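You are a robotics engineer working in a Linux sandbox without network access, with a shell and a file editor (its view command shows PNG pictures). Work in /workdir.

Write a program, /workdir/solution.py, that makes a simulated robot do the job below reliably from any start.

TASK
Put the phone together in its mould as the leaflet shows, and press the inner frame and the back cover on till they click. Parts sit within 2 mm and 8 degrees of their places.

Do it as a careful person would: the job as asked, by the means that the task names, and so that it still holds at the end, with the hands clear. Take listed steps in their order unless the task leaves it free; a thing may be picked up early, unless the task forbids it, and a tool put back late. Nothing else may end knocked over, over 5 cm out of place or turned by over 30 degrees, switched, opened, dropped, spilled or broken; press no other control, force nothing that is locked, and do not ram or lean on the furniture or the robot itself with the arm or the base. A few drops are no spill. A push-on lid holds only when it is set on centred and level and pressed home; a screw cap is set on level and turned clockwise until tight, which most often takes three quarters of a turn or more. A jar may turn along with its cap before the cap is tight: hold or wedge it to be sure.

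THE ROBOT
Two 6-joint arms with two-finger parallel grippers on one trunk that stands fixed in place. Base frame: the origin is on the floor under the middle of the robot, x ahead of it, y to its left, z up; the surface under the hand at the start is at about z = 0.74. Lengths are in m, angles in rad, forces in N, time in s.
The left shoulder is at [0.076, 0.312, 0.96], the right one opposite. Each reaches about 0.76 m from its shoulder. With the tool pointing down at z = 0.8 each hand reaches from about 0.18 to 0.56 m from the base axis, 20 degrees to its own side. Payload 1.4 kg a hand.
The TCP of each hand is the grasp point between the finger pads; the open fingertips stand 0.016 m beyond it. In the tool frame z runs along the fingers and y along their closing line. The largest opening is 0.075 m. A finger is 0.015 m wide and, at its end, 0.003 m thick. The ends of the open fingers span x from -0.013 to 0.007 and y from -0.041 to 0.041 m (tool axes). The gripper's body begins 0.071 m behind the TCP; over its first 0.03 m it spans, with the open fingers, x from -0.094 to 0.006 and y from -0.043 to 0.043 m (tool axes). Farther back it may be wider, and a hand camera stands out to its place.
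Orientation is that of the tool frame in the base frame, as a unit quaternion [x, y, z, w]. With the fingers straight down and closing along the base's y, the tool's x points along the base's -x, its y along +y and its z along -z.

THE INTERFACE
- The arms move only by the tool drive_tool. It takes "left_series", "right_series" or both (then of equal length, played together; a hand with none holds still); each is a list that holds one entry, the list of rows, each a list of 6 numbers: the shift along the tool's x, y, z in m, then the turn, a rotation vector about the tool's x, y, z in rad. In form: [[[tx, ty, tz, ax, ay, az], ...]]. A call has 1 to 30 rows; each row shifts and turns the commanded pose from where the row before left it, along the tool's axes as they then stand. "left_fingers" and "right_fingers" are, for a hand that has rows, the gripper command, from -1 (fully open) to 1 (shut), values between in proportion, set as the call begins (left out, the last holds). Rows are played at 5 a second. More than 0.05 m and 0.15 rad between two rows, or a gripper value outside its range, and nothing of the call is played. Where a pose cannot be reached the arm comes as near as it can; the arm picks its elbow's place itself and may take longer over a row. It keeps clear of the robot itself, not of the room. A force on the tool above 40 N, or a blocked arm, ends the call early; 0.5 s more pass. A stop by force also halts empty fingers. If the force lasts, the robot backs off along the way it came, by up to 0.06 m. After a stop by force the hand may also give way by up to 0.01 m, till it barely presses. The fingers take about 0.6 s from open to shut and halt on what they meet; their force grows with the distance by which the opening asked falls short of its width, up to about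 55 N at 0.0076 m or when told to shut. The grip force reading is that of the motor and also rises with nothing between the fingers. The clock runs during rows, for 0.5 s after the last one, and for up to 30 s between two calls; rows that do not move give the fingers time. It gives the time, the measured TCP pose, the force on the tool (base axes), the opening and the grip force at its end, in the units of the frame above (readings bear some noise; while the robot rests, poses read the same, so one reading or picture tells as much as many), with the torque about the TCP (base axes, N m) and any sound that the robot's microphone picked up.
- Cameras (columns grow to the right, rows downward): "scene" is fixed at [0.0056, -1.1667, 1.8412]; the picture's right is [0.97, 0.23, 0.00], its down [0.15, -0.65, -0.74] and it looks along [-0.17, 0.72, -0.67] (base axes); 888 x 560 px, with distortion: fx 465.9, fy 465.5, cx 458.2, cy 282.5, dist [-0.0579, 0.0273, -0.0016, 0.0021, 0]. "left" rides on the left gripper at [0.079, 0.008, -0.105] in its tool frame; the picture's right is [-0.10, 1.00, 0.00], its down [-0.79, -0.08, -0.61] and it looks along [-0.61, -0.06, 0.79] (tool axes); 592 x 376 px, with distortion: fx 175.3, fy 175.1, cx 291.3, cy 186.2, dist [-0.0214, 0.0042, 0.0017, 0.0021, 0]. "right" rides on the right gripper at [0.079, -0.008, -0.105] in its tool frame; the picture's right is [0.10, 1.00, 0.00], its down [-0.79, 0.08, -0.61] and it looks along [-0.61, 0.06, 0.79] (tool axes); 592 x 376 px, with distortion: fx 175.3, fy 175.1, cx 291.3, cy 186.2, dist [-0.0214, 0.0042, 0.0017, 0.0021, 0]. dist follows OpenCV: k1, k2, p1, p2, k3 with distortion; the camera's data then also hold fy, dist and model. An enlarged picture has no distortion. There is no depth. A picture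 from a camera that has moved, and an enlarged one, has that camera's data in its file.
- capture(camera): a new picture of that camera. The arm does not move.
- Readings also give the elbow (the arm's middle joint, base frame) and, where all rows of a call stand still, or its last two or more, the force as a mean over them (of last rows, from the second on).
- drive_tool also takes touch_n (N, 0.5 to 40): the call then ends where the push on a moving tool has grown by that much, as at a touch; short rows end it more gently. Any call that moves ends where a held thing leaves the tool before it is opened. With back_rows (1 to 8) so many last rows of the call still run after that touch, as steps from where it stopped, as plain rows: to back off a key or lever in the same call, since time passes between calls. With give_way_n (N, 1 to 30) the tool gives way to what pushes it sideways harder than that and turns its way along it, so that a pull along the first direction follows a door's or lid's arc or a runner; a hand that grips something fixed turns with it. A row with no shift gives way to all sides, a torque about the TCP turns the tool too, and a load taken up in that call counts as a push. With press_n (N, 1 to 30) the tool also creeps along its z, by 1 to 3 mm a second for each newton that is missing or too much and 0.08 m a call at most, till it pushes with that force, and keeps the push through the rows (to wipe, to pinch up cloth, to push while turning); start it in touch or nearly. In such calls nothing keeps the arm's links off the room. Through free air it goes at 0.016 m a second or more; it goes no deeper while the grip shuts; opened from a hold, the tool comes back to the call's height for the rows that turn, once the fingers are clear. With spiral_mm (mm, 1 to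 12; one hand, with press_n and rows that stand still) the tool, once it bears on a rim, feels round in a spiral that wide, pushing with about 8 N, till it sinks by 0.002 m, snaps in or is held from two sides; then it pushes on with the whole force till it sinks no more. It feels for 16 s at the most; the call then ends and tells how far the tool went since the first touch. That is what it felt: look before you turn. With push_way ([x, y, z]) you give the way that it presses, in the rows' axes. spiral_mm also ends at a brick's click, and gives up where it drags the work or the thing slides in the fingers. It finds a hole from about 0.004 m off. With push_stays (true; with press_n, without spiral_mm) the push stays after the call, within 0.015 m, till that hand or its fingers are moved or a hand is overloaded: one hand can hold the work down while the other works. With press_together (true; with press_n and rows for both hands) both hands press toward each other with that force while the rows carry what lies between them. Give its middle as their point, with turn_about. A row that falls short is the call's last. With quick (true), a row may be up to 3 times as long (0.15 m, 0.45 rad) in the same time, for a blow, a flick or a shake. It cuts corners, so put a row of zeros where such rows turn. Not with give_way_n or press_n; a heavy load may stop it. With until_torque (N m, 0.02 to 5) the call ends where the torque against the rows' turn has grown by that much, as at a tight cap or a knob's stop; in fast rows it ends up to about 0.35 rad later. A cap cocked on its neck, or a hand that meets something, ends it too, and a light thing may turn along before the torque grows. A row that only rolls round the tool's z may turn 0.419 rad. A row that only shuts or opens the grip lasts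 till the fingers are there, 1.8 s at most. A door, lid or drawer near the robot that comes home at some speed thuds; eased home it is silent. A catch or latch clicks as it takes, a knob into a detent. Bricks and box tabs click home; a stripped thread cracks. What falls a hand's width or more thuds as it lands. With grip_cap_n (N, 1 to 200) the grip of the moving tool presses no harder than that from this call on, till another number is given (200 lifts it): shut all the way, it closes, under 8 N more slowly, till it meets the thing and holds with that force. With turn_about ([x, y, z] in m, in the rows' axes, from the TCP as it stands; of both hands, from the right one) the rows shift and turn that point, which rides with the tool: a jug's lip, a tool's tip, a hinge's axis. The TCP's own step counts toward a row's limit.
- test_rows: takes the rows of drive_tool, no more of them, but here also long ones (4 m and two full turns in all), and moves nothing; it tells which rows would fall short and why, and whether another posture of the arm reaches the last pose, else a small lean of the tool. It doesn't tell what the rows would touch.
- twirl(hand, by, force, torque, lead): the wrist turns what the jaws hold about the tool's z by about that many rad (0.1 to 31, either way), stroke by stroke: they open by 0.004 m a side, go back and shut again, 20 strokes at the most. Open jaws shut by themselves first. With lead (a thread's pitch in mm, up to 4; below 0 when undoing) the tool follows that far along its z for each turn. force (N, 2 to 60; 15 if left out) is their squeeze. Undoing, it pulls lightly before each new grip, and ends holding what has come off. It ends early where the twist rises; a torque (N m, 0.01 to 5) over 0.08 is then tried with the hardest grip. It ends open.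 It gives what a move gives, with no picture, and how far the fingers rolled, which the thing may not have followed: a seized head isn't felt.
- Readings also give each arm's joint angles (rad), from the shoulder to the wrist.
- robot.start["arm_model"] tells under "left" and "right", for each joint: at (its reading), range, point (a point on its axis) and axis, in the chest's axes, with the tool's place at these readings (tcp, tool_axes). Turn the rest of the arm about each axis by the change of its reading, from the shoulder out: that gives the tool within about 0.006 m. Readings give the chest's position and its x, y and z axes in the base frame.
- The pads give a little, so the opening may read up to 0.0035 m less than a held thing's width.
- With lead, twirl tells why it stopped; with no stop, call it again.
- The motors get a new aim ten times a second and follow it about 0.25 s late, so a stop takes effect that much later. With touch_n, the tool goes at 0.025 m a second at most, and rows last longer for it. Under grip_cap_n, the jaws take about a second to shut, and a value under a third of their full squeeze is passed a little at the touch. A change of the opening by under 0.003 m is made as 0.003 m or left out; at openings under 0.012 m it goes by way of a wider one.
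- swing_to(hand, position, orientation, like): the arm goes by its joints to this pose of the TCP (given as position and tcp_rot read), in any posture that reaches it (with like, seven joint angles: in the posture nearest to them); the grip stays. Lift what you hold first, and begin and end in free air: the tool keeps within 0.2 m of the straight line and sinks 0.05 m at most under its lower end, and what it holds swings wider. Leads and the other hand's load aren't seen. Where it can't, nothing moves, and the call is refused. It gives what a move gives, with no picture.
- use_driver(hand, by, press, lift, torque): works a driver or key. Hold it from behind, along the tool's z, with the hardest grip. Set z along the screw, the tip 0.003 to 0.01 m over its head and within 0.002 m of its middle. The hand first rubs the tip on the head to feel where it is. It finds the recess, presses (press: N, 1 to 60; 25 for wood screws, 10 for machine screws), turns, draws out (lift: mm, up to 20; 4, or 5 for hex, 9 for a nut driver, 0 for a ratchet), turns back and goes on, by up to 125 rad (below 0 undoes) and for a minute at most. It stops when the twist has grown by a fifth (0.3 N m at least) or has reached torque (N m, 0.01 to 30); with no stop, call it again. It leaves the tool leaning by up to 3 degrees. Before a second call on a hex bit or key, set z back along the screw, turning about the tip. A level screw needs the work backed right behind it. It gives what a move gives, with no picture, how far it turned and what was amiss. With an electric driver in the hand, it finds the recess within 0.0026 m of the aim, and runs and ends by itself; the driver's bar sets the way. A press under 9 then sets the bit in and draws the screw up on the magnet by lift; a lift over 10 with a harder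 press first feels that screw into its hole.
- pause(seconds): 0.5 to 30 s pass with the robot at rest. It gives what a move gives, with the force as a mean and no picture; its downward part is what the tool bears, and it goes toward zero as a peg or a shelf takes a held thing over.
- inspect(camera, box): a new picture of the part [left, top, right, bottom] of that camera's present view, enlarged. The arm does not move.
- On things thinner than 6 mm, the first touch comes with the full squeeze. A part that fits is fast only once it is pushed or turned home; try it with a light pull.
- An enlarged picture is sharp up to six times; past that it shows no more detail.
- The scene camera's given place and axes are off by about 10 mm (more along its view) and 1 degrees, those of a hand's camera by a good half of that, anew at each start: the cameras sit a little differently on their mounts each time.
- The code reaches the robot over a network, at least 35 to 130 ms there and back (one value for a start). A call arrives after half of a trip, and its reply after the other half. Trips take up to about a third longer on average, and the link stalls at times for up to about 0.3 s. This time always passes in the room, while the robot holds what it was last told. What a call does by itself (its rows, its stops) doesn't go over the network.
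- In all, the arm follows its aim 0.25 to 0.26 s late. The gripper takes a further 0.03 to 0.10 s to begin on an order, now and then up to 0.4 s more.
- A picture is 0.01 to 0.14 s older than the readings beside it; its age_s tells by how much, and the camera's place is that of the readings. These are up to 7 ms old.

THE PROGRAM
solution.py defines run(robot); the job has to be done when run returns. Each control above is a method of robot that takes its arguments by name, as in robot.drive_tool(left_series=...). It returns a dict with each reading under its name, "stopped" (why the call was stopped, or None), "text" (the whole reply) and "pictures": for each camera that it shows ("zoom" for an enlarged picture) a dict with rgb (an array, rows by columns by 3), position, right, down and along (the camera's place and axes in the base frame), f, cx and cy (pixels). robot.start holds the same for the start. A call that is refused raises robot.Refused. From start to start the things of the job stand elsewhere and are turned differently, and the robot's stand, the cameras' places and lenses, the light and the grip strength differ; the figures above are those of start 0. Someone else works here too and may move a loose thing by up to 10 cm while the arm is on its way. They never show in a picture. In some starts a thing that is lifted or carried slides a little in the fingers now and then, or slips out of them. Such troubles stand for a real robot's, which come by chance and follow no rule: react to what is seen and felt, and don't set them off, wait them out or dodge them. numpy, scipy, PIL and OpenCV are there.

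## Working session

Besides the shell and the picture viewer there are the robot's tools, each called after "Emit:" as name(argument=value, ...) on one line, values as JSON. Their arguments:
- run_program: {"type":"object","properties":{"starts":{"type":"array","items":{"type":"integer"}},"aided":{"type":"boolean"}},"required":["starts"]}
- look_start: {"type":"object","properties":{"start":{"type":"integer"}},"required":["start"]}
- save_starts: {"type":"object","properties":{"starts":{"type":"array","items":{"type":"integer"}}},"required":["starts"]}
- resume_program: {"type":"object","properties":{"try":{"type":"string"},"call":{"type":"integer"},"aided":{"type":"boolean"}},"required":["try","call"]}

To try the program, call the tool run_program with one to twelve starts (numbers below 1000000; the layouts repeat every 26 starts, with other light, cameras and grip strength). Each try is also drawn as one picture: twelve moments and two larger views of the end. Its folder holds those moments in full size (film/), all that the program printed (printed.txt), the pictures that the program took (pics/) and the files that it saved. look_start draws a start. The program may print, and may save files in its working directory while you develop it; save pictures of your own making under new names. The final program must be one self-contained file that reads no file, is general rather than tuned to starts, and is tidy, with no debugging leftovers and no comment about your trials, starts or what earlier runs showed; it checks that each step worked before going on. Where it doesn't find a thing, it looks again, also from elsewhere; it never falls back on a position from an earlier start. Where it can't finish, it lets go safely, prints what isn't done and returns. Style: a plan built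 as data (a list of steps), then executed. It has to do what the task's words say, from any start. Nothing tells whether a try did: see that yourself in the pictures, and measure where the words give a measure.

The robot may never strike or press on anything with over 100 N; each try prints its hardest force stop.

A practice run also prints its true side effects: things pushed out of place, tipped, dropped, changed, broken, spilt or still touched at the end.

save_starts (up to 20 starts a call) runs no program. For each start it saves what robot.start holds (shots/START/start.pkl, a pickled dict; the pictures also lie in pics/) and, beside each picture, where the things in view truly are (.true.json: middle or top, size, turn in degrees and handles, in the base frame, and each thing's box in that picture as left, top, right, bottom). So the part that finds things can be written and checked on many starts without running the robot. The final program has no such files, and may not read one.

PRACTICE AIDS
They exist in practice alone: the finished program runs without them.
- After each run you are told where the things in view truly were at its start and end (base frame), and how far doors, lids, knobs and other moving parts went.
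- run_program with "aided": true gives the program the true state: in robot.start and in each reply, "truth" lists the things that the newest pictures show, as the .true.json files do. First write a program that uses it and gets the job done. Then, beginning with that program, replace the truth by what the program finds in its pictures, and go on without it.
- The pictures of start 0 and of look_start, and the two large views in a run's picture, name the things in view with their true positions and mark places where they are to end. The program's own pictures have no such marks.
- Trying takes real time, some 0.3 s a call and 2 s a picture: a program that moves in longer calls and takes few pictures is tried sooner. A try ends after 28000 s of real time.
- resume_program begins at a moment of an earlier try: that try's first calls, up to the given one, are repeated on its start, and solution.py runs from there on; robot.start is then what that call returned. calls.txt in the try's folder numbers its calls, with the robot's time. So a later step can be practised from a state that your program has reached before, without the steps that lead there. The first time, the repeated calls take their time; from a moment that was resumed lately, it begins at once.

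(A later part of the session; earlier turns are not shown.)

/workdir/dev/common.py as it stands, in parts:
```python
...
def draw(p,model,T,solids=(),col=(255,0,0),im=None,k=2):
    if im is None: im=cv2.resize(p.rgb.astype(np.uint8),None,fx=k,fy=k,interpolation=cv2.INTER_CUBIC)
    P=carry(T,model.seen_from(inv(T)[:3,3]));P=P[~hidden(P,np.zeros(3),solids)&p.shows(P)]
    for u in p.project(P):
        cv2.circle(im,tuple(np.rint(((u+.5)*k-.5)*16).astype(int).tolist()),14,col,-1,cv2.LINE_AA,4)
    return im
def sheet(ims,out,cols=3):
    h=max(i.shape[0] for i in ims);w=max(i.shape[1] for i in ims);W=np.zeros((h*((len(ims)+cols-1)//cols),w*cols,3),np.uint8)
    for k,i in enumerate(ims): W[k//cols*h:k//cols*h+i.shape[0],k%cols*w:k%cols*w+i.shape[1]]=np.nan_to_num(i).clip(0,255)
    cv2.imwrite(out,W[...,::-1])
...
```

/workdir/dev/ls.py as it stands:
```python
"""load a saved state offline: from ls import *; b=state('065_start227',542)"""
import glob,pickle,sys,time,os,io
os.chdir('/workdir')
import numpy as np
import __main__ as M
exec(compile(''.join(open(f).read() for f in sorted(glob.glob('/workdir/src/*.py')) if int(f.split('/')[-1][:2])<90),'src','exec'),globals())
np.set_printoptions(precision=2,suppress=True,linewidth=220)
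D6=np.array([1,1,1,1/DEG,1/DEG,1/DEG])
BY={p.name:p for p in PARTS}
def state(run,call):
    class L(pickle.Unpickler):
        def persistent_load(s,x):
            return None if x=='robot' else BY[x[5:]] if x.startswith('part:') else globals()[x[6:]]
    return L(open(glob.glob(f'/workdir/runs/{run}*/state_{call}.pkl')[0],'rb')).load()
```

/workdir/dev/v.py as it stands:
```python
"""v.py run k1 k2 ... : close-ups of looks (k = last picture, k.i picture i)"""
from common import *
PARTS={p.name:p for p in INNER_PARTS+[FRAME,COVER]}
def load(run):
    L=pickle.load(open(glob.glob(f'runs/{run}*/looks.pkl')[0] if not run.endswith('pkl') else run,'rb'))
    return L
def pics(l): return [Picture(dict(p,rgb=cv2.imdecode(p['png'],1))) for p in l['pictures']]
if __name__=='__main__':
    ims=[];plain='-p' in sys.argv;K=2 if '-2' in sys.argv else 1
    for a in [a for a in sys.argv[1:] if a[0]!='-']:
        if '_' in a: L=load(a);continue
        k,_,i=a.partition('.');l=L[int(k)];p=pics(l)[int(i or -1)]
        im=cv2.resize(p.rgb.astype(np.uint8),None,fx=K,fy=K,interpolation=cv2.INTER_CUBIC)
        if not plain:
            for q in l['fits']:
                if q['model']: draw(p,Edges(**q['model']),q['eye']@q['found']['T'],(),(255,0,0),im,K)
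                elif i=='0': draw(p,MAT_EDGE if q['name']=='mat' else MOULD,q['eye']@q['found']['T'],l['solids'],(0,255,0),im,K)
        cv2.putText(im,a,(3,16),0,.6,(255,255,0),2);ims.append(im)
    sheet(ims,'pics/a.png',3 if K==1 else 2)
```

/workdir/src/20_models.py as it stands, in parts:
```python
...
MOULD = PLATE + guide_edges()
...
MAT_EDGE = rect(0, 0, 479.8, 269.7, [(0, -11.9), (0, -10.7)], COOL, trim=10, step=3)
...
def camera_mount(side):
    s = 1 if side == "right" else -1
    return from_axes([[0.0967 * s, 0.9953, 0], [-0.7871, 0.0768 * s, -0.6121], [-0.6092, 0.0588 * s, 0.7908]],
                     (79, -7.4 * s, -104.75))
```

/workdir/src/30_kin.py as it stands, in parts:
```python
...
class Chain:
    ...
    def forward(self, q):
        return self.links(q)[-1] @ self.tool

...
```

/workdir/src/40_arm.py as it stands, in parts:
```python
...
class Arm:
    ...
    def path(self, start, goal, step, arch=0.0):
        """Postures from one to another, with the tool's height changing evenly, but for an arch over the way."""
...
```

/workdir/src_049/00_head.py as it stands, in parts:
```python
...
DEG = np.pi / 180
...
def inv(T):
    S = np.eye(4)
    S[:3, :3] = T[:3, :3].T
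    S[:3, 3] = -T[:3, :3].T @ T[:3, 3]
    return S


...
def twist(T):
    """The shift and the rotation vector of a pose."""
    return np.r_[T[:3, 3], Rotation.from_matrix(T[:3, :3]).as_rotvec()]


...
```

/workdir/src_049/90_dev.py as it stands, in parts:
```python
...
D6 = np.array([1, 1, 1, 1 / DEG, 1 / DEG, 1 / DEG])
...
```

View /workdir/pics/a.png

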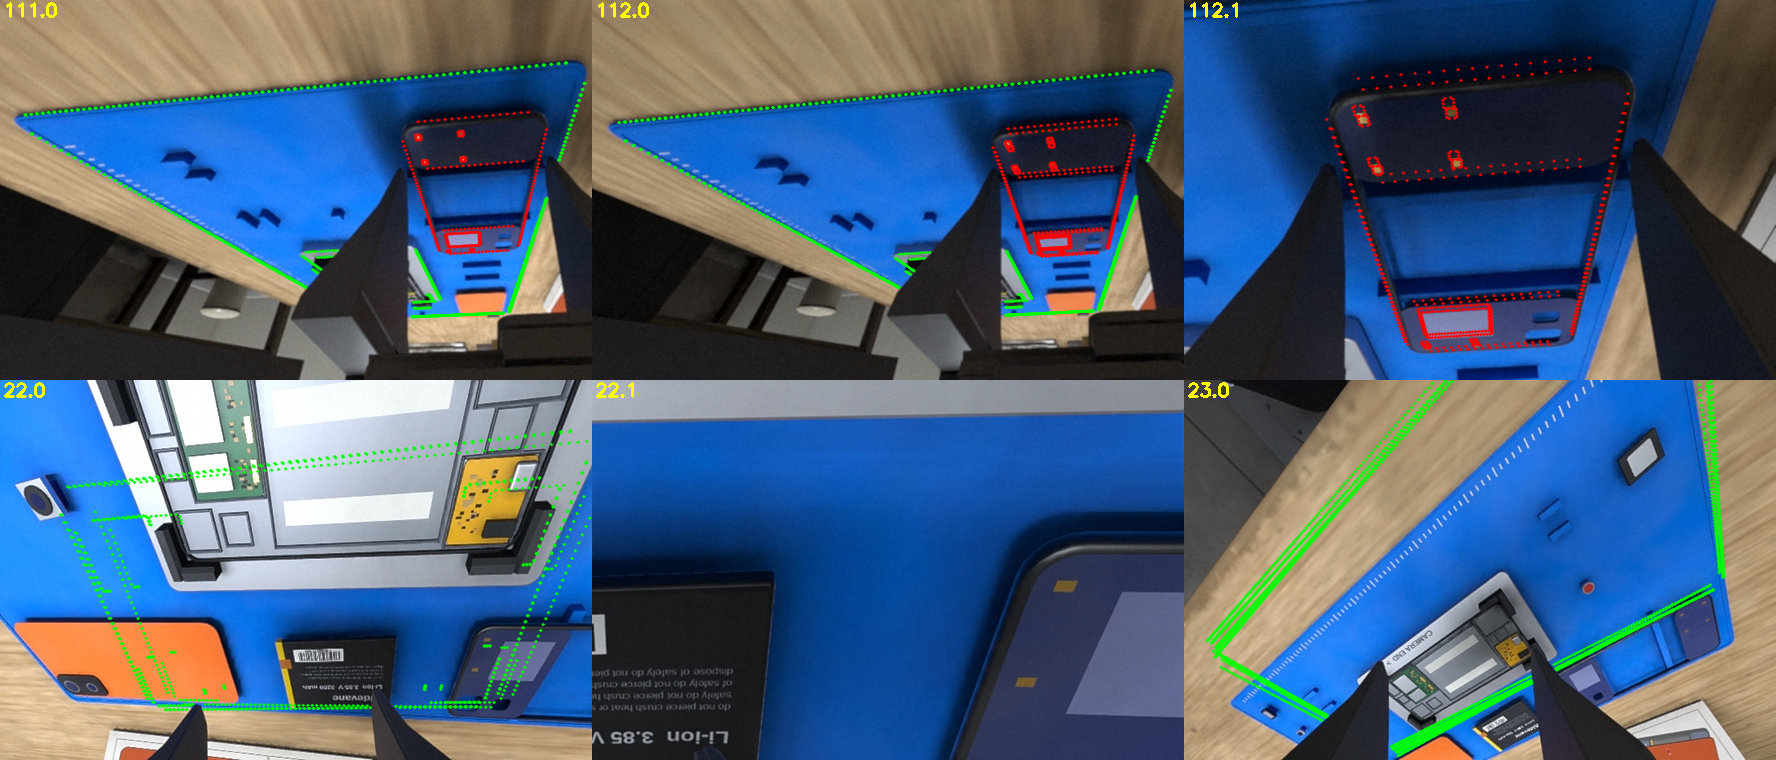

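```bash
cd /workdir; cat > /tmp/t.py <<'EOF'
import sys; sys.path.insert(0,'/workdir/dev')
from ls import *
import json
def go(run,ks,st):
    b=state(run,st)
    L=pickle.load(open(f'runs/{run}/looks.pkl','rb'))
    calls=[l.split() for l in open(f'runs/{run}/calls.txt')]
    ins=[int(c[0]) for c in calls if c[-1]=='inspect']
    D=dict(zip(ins,[json.load(open(f)) for f in sorted(glob.glob(f'runs/{run}/pics/*zoom*.json'))]))
    for k in ks:
        l=L[k];arm=next(a for a in b.arms if a.side==l['side'])
        cam=arm.chain.forward(l['q'])@camera_mount(arm.side)
        print(k,l['call'],'q',l['q']/DEG,'fk',cam[:3,3],[ (1000*np.array(D[c]['position'])-cam[:3,3]).round(1) for c in range(l['call']-len(l['pictures'])+1,l['call']+1)])
st=lambda run:sorted(int(f.split('_')[-1][:-4]) for f in glob.glob(f'runs/{run}/state_*'))[-1]
go('066_start261',range(19,27),st('066_start261'))
go('066_start285',range(110,114),st('066_start285'))
EOF
python3 /tmp/t.py; sed -n '/L21l/,/L27/p' runs/066_start261/log.txt | cut -c1-200
```

```text
19 116 q [23.71 55.   70.31 53.25 86.16 19.79] fk [370.51 121.45 882.64] [array([-0.2,  1.6,  0.7]), array([-0.2,  1.7,  0.6])]
20 119 q [23.69 55.07 70.88 52.1  86.2  19.83] fk [370.9  121.36 878.7 ] [array([-0.3,  1.2,  0.7]), array([-0.2,  1.3,  0.6])]
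21 124 q [23.51 53.97 70.13 54.17 86.1  19.74] fk [370.99 122.63 890.9 ] [array([-0.4,  0.9,  0.4]), array([-0.4,  0.9,  0.4])]
22 127 q [27.79 76.93 24.29 77.35 86.2  24.14] fk [407.08  63.49 895.39] [array([0.7, 0.1, 0.7]), array([0.9, 0. , 0.8])]
23 134 q [32.45 42.48 61.98 73.3  90.53 -3.9 ] fk [ 350.47  134.72 1011.45] [array([-0.4,  1.1,  0.3]), array([-0.2,  1. ,  0.6]), array([0. , 0.8, 1.1]), array([0.1, 0.7, 1.3]), array([0.1, 0.7, 1.3])]
24 140 q [32.57 44.01 57.59 75.99 90.39 -4.37] fk [ 355.24  131.86 1018.83] [array([-0.3,  1. ,  0.6]), array([-0.3,  1. ,  0.6]), array([-0.3,  1. ,  0.5]), array([-0.3,  1. ,  0.5]), array([-0.3,  1. ,  0.5])]
25 146 q [17.02 44.2  57.17 83.74 90.11 -3.76] fk [ 372.81  220.55 1035.56] [array([-0.2,  0.9,  0.4]), array([-0.2,  0.9,  0.4]), array([-0.2,  0.9,  0.4]), array([-0.2,  0.9,  0.4]), array([-0.2,  0.9,  0.4])]
26 153 q [25.68 42.4  59.81 76.06 87.65 -1.6 ] fk [ 362.53 -163.76 1022.08] [array([-0.2, -0.9,  0. ]), array([-0.2, -1. , -0.1]), array([-0.2, -1. , -0.1]), array([-0.2, -1. , -0.1]), array([-0.2, -1. , -0.1])]
110 579 q [ 19.66  64.32  48.33  61.7   76.9  -69.68] fk [552.95 231.06 871.96] [array([-0.2,  0.3,  0.7]), array([-0.2,  0.3,  0.6])]
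111 584 q [ 19.72  66.66  47.88  60.23  76.7  -70.04] fk [555.32 229.55 853.73] [array([-0.1, -0.1,  0.6]), array([-0.2, -0.4,  0.7])]
112 596 q [ 19.73  66.78  48.4   59.39  76.76 -70.06] fk [555.63 229.48 850.51] [array([-0.4,  0.6,  0.2]), array([-0.4,  0.7,  0.1])]
113 604 q [24.36 47.57 50.41 70.21 89.91 -0.51] fk [ 403.57  153.72 1005.58] [array([-0.8, -0. ,  0.7]), array([-0.8, -0.1,  0.8]), array([-0.9, -0.1,  0.8]), array([-0.9, -0.1,  0.8]), array([-0.9, -0.1,  0.8])]
  L21l t191 c124 tip [-58.4 -14.9  19. ] d [ 1.2 -0.4 -0.1] mou 0.80/734 cha 0.94/51 [-59.25 -3.52 2.04 1.83 2.13 1.40] 
TROUBLE the mould is not where it was c 127
  L22l t195 c127 tip [ 0.1 18.3 21.9] d [0. 0. 0.] !mou 0.05/82 !mou 0.06/82 !mou 0.06/101 
  AIM left c 128
TROUBLE the things on the mat are not where they were c 134
  L23l t200 c134 tip [-35.3 -53.5 141.3] d [0. 0. 0.] !all 0.05/40 !mat 0.11/38 !all 0.07/57 !mat 0.11/37 !all 0.12/106 !mat 0.09/29 
  L24l t204 c140 tip [-31.6 -49.5 147.3] d [-0.1 -0.2 -1.6] mat 1.00/345 mat 1.00/346 rul 1.00/64 
MOULD True [-0.02 -19.82 0.00 0.00 0.00 -0.01]
  L25l t207 c146 tip [-147.7  -31.4  152.4] d [1.1 1.4 0.5] all 0.95/663 mat 0.97/378 mou 0.92/280 rul 1.00/89 
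  L26r t216 c153 tip [157.4 -32.6 149.9] d [1.  0.1 0.5] all 0.98/611 mat 1.00/382 mou 0.95/231 rul 0.94/84 
cand inner frame ((0.78 -148.18 84.11 -2.91 0.05) (0.42 -43.87 87.80 -3.57 0.03) (0.31 -31.34 3.69 -3.32 0.28))
cand battery ((0.77 0.19 88.42 -3.34 2.84) (0.39 1.65 59.90 -3.29 2.94) (0.34 -106.03 75.14 -3.17 0.23))
cand back cover ((0.74 148.10 85.23 -3.55 0.00) (0.42 -38.59 88.77 -3.25 2.03) (0.39 108.49 85.25 -3.37 -0.20))
cand loudspeaker ((0.88 -200.03 -75.00 -3.23 5.96) (0.46 46.30 -18.29 -3.22 -0.42) (0.43 51.14 -18.36 -3.21 -0.08))
cand large camera ((0.90 140.14 -15.01 -3.17 6.22) (0.50 3.33 67.85 -3.19 2.99) (0.45 46.95 2.24 -3.24 -0.64))
cand small camera ((0.90 200.11 -14.98 -3.19 -2.56) (0.45 -59.47 -56.12 -3.21 0.78) (0.45 -23.87 109.31 -3.20 2.08))
cand earpiece ((0.80 205.25 -99.90 -3.14 -4.41) (0.66 18.04 72.17 -3.20 2.45) (0.61 4.27 71.42 -3.19 2.54))
cand motor ((0.81 -140.20 -15.15 -3.25 0.01) (0.39 203.70 -61.07 -3.19 0.01) (0.28 79.42 54.43 -3.20 0.01))
cand selfie camera ((0.88 205.10 -59.95 -3.19 1.10) (0.49 0.53 71.08 -3.20 -1.67) (0.47 -61.04 22.77 -3.22 -2.10))
STATE charging board 153
  L27l t248 c157 tip [-57.9   3.5  30.4] d [-2.9 -0.7  0.6] mou 0.89/758 cha 0.94/51 [-59.35 -3.49 2.19 4.58 3.45 1.96] 
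```

```bash
cd /workdir; cat > /tmp/t.py <<'EOF'
import sys; sys.path.insert(0,'/workdir/dev')
from v import *
L=load('066_start261');ims=[]
for k in (21,22,23,24):
    l=L[k];p=pics(l)[0]
    im=draw(p,MAT_EDGE,l['T'],l['solids'],(255,255,0),None,1)
    draw(p,MOULD,l['T']@L[21]['mould'],l['solids'],(255,0,255),im,1)
    cv2.putText(im,str(k),(3,16),0,.6,(255,255,0),2);ims.append(im)
    print(k,p.f,p.centre,twist(inv(l['T']))*D6,[(q['name'],np.sqrt(np.diag(q['found']['doubt']))*D6,twist(q['found']['T'])*D6) for q in l['fits'][:1]])
sheet(ims,'pics/a.png',2)
EOF
python3 /tmp/t.py
```

```text
21 422.4 [490.7 312.6] [ -81.99 -101.15  133.59    3.36  161.32   63.45] [('mould', array([0.03, 0.04, 0.05, 0.04, 0.04, 0.02]), array([ -1.18, -19.47,   0.09,   0.01,   0.02,   0.1 ]))]
22 324.8 [297.1 359. ] [-22.37 -66.75 137.52   3.28 161.71  62.3 ] [('mould', array([0.14, 0.11, 0.23, 0.14, 0.13, 0.08]), array([ -7.59, -12.61,  -3.1 ,   0.43,   0.26,   0.58]))]
23 281.2 [282.6 311.1] [ -92.4  -126.4   253.26   49.52  147.1    62.15] [('mat', array([0.71, 0.68, 0.91, 0.15, 0.16, 0.14]), array([ 9.5 , -3.49, -0.9 , -0.33, -0.9 , -0.16]))]
24 285.9 [278.9 316.5] [ -89.69 -121.77  260.6    50.13  146.52   62.15] [('mat', array([0.31, 0.13, 0.16, 0.08, 0.08, 0.05]), array([ 0.74,  0.3 ,  1.8 ,  0.09, -0.17, -0.02]))]
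```

View /workdir/pics/a.png

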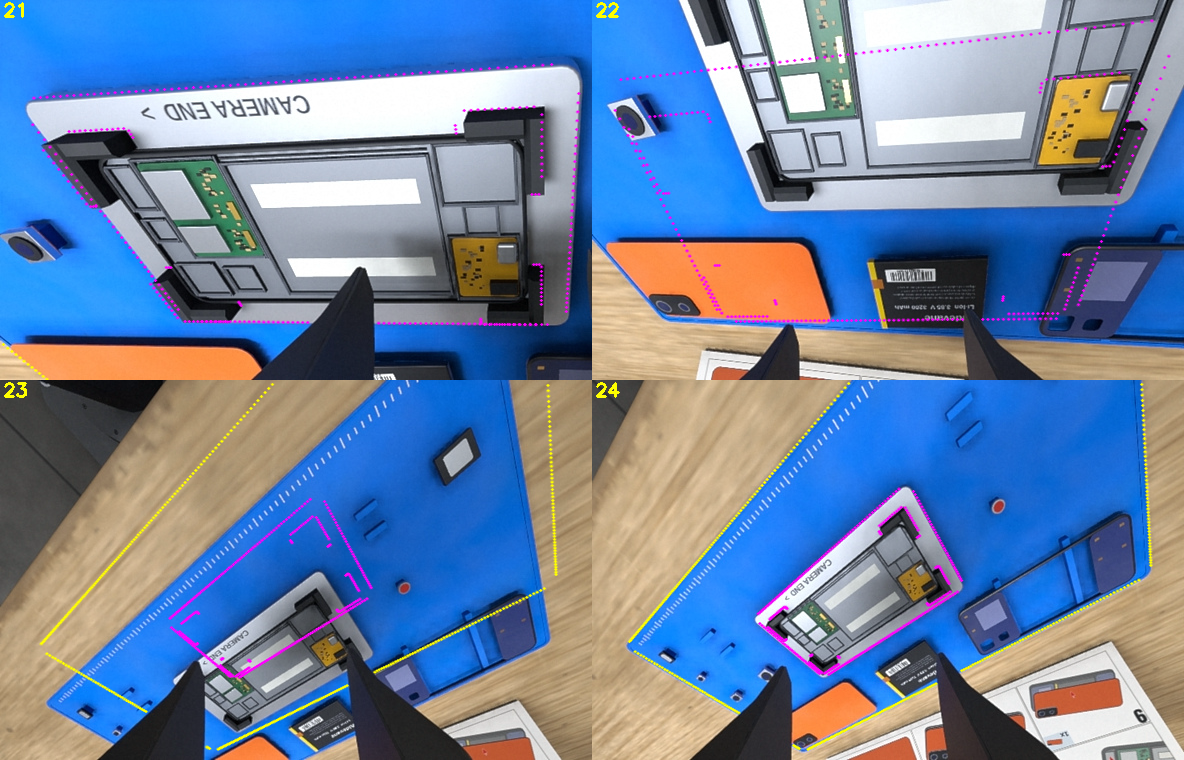

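```bash
cd /workdir; ls; wc -l src/*.py; cat dev/build.py
```

```text
dev
exp
pics
runs
shots
solution.py
src
src_049
src_v1
start0
   73 src/00_head.py
  360 src/10_edges.py
  202 src/20_models.py
  144 src/30_kin.py
  212 src/40_arm.py
  391 src/50_bench.py
  405 src/60_job.py
  365 src/90_dev.py
 2152 total
"""build.py [exp.py] [run call] : builds solution.py for development"""
import sys,glob,base64,zlib
a=sys.argv[1:]
s=''.join(open(f).read() for f in sorted(glob.glob('/workdir/src/*.py')))
if a and a[0].endswith('.py'): s+='\n\n'+open(a.pop(0)).read()
if a:
    d=open(glob.glob(f'/workdir/runs/{a[0]}*/state_{a[1]}.pkl')[0],'rb').read()
    s+=f'\nSTATE = ({base64.b64encode(zlib.compress(d))!r}, {a[1]})\n'
open('/workdir/solution.py','w').write(s)
compile(s,'solution.py','exec')
print(len(s))
```

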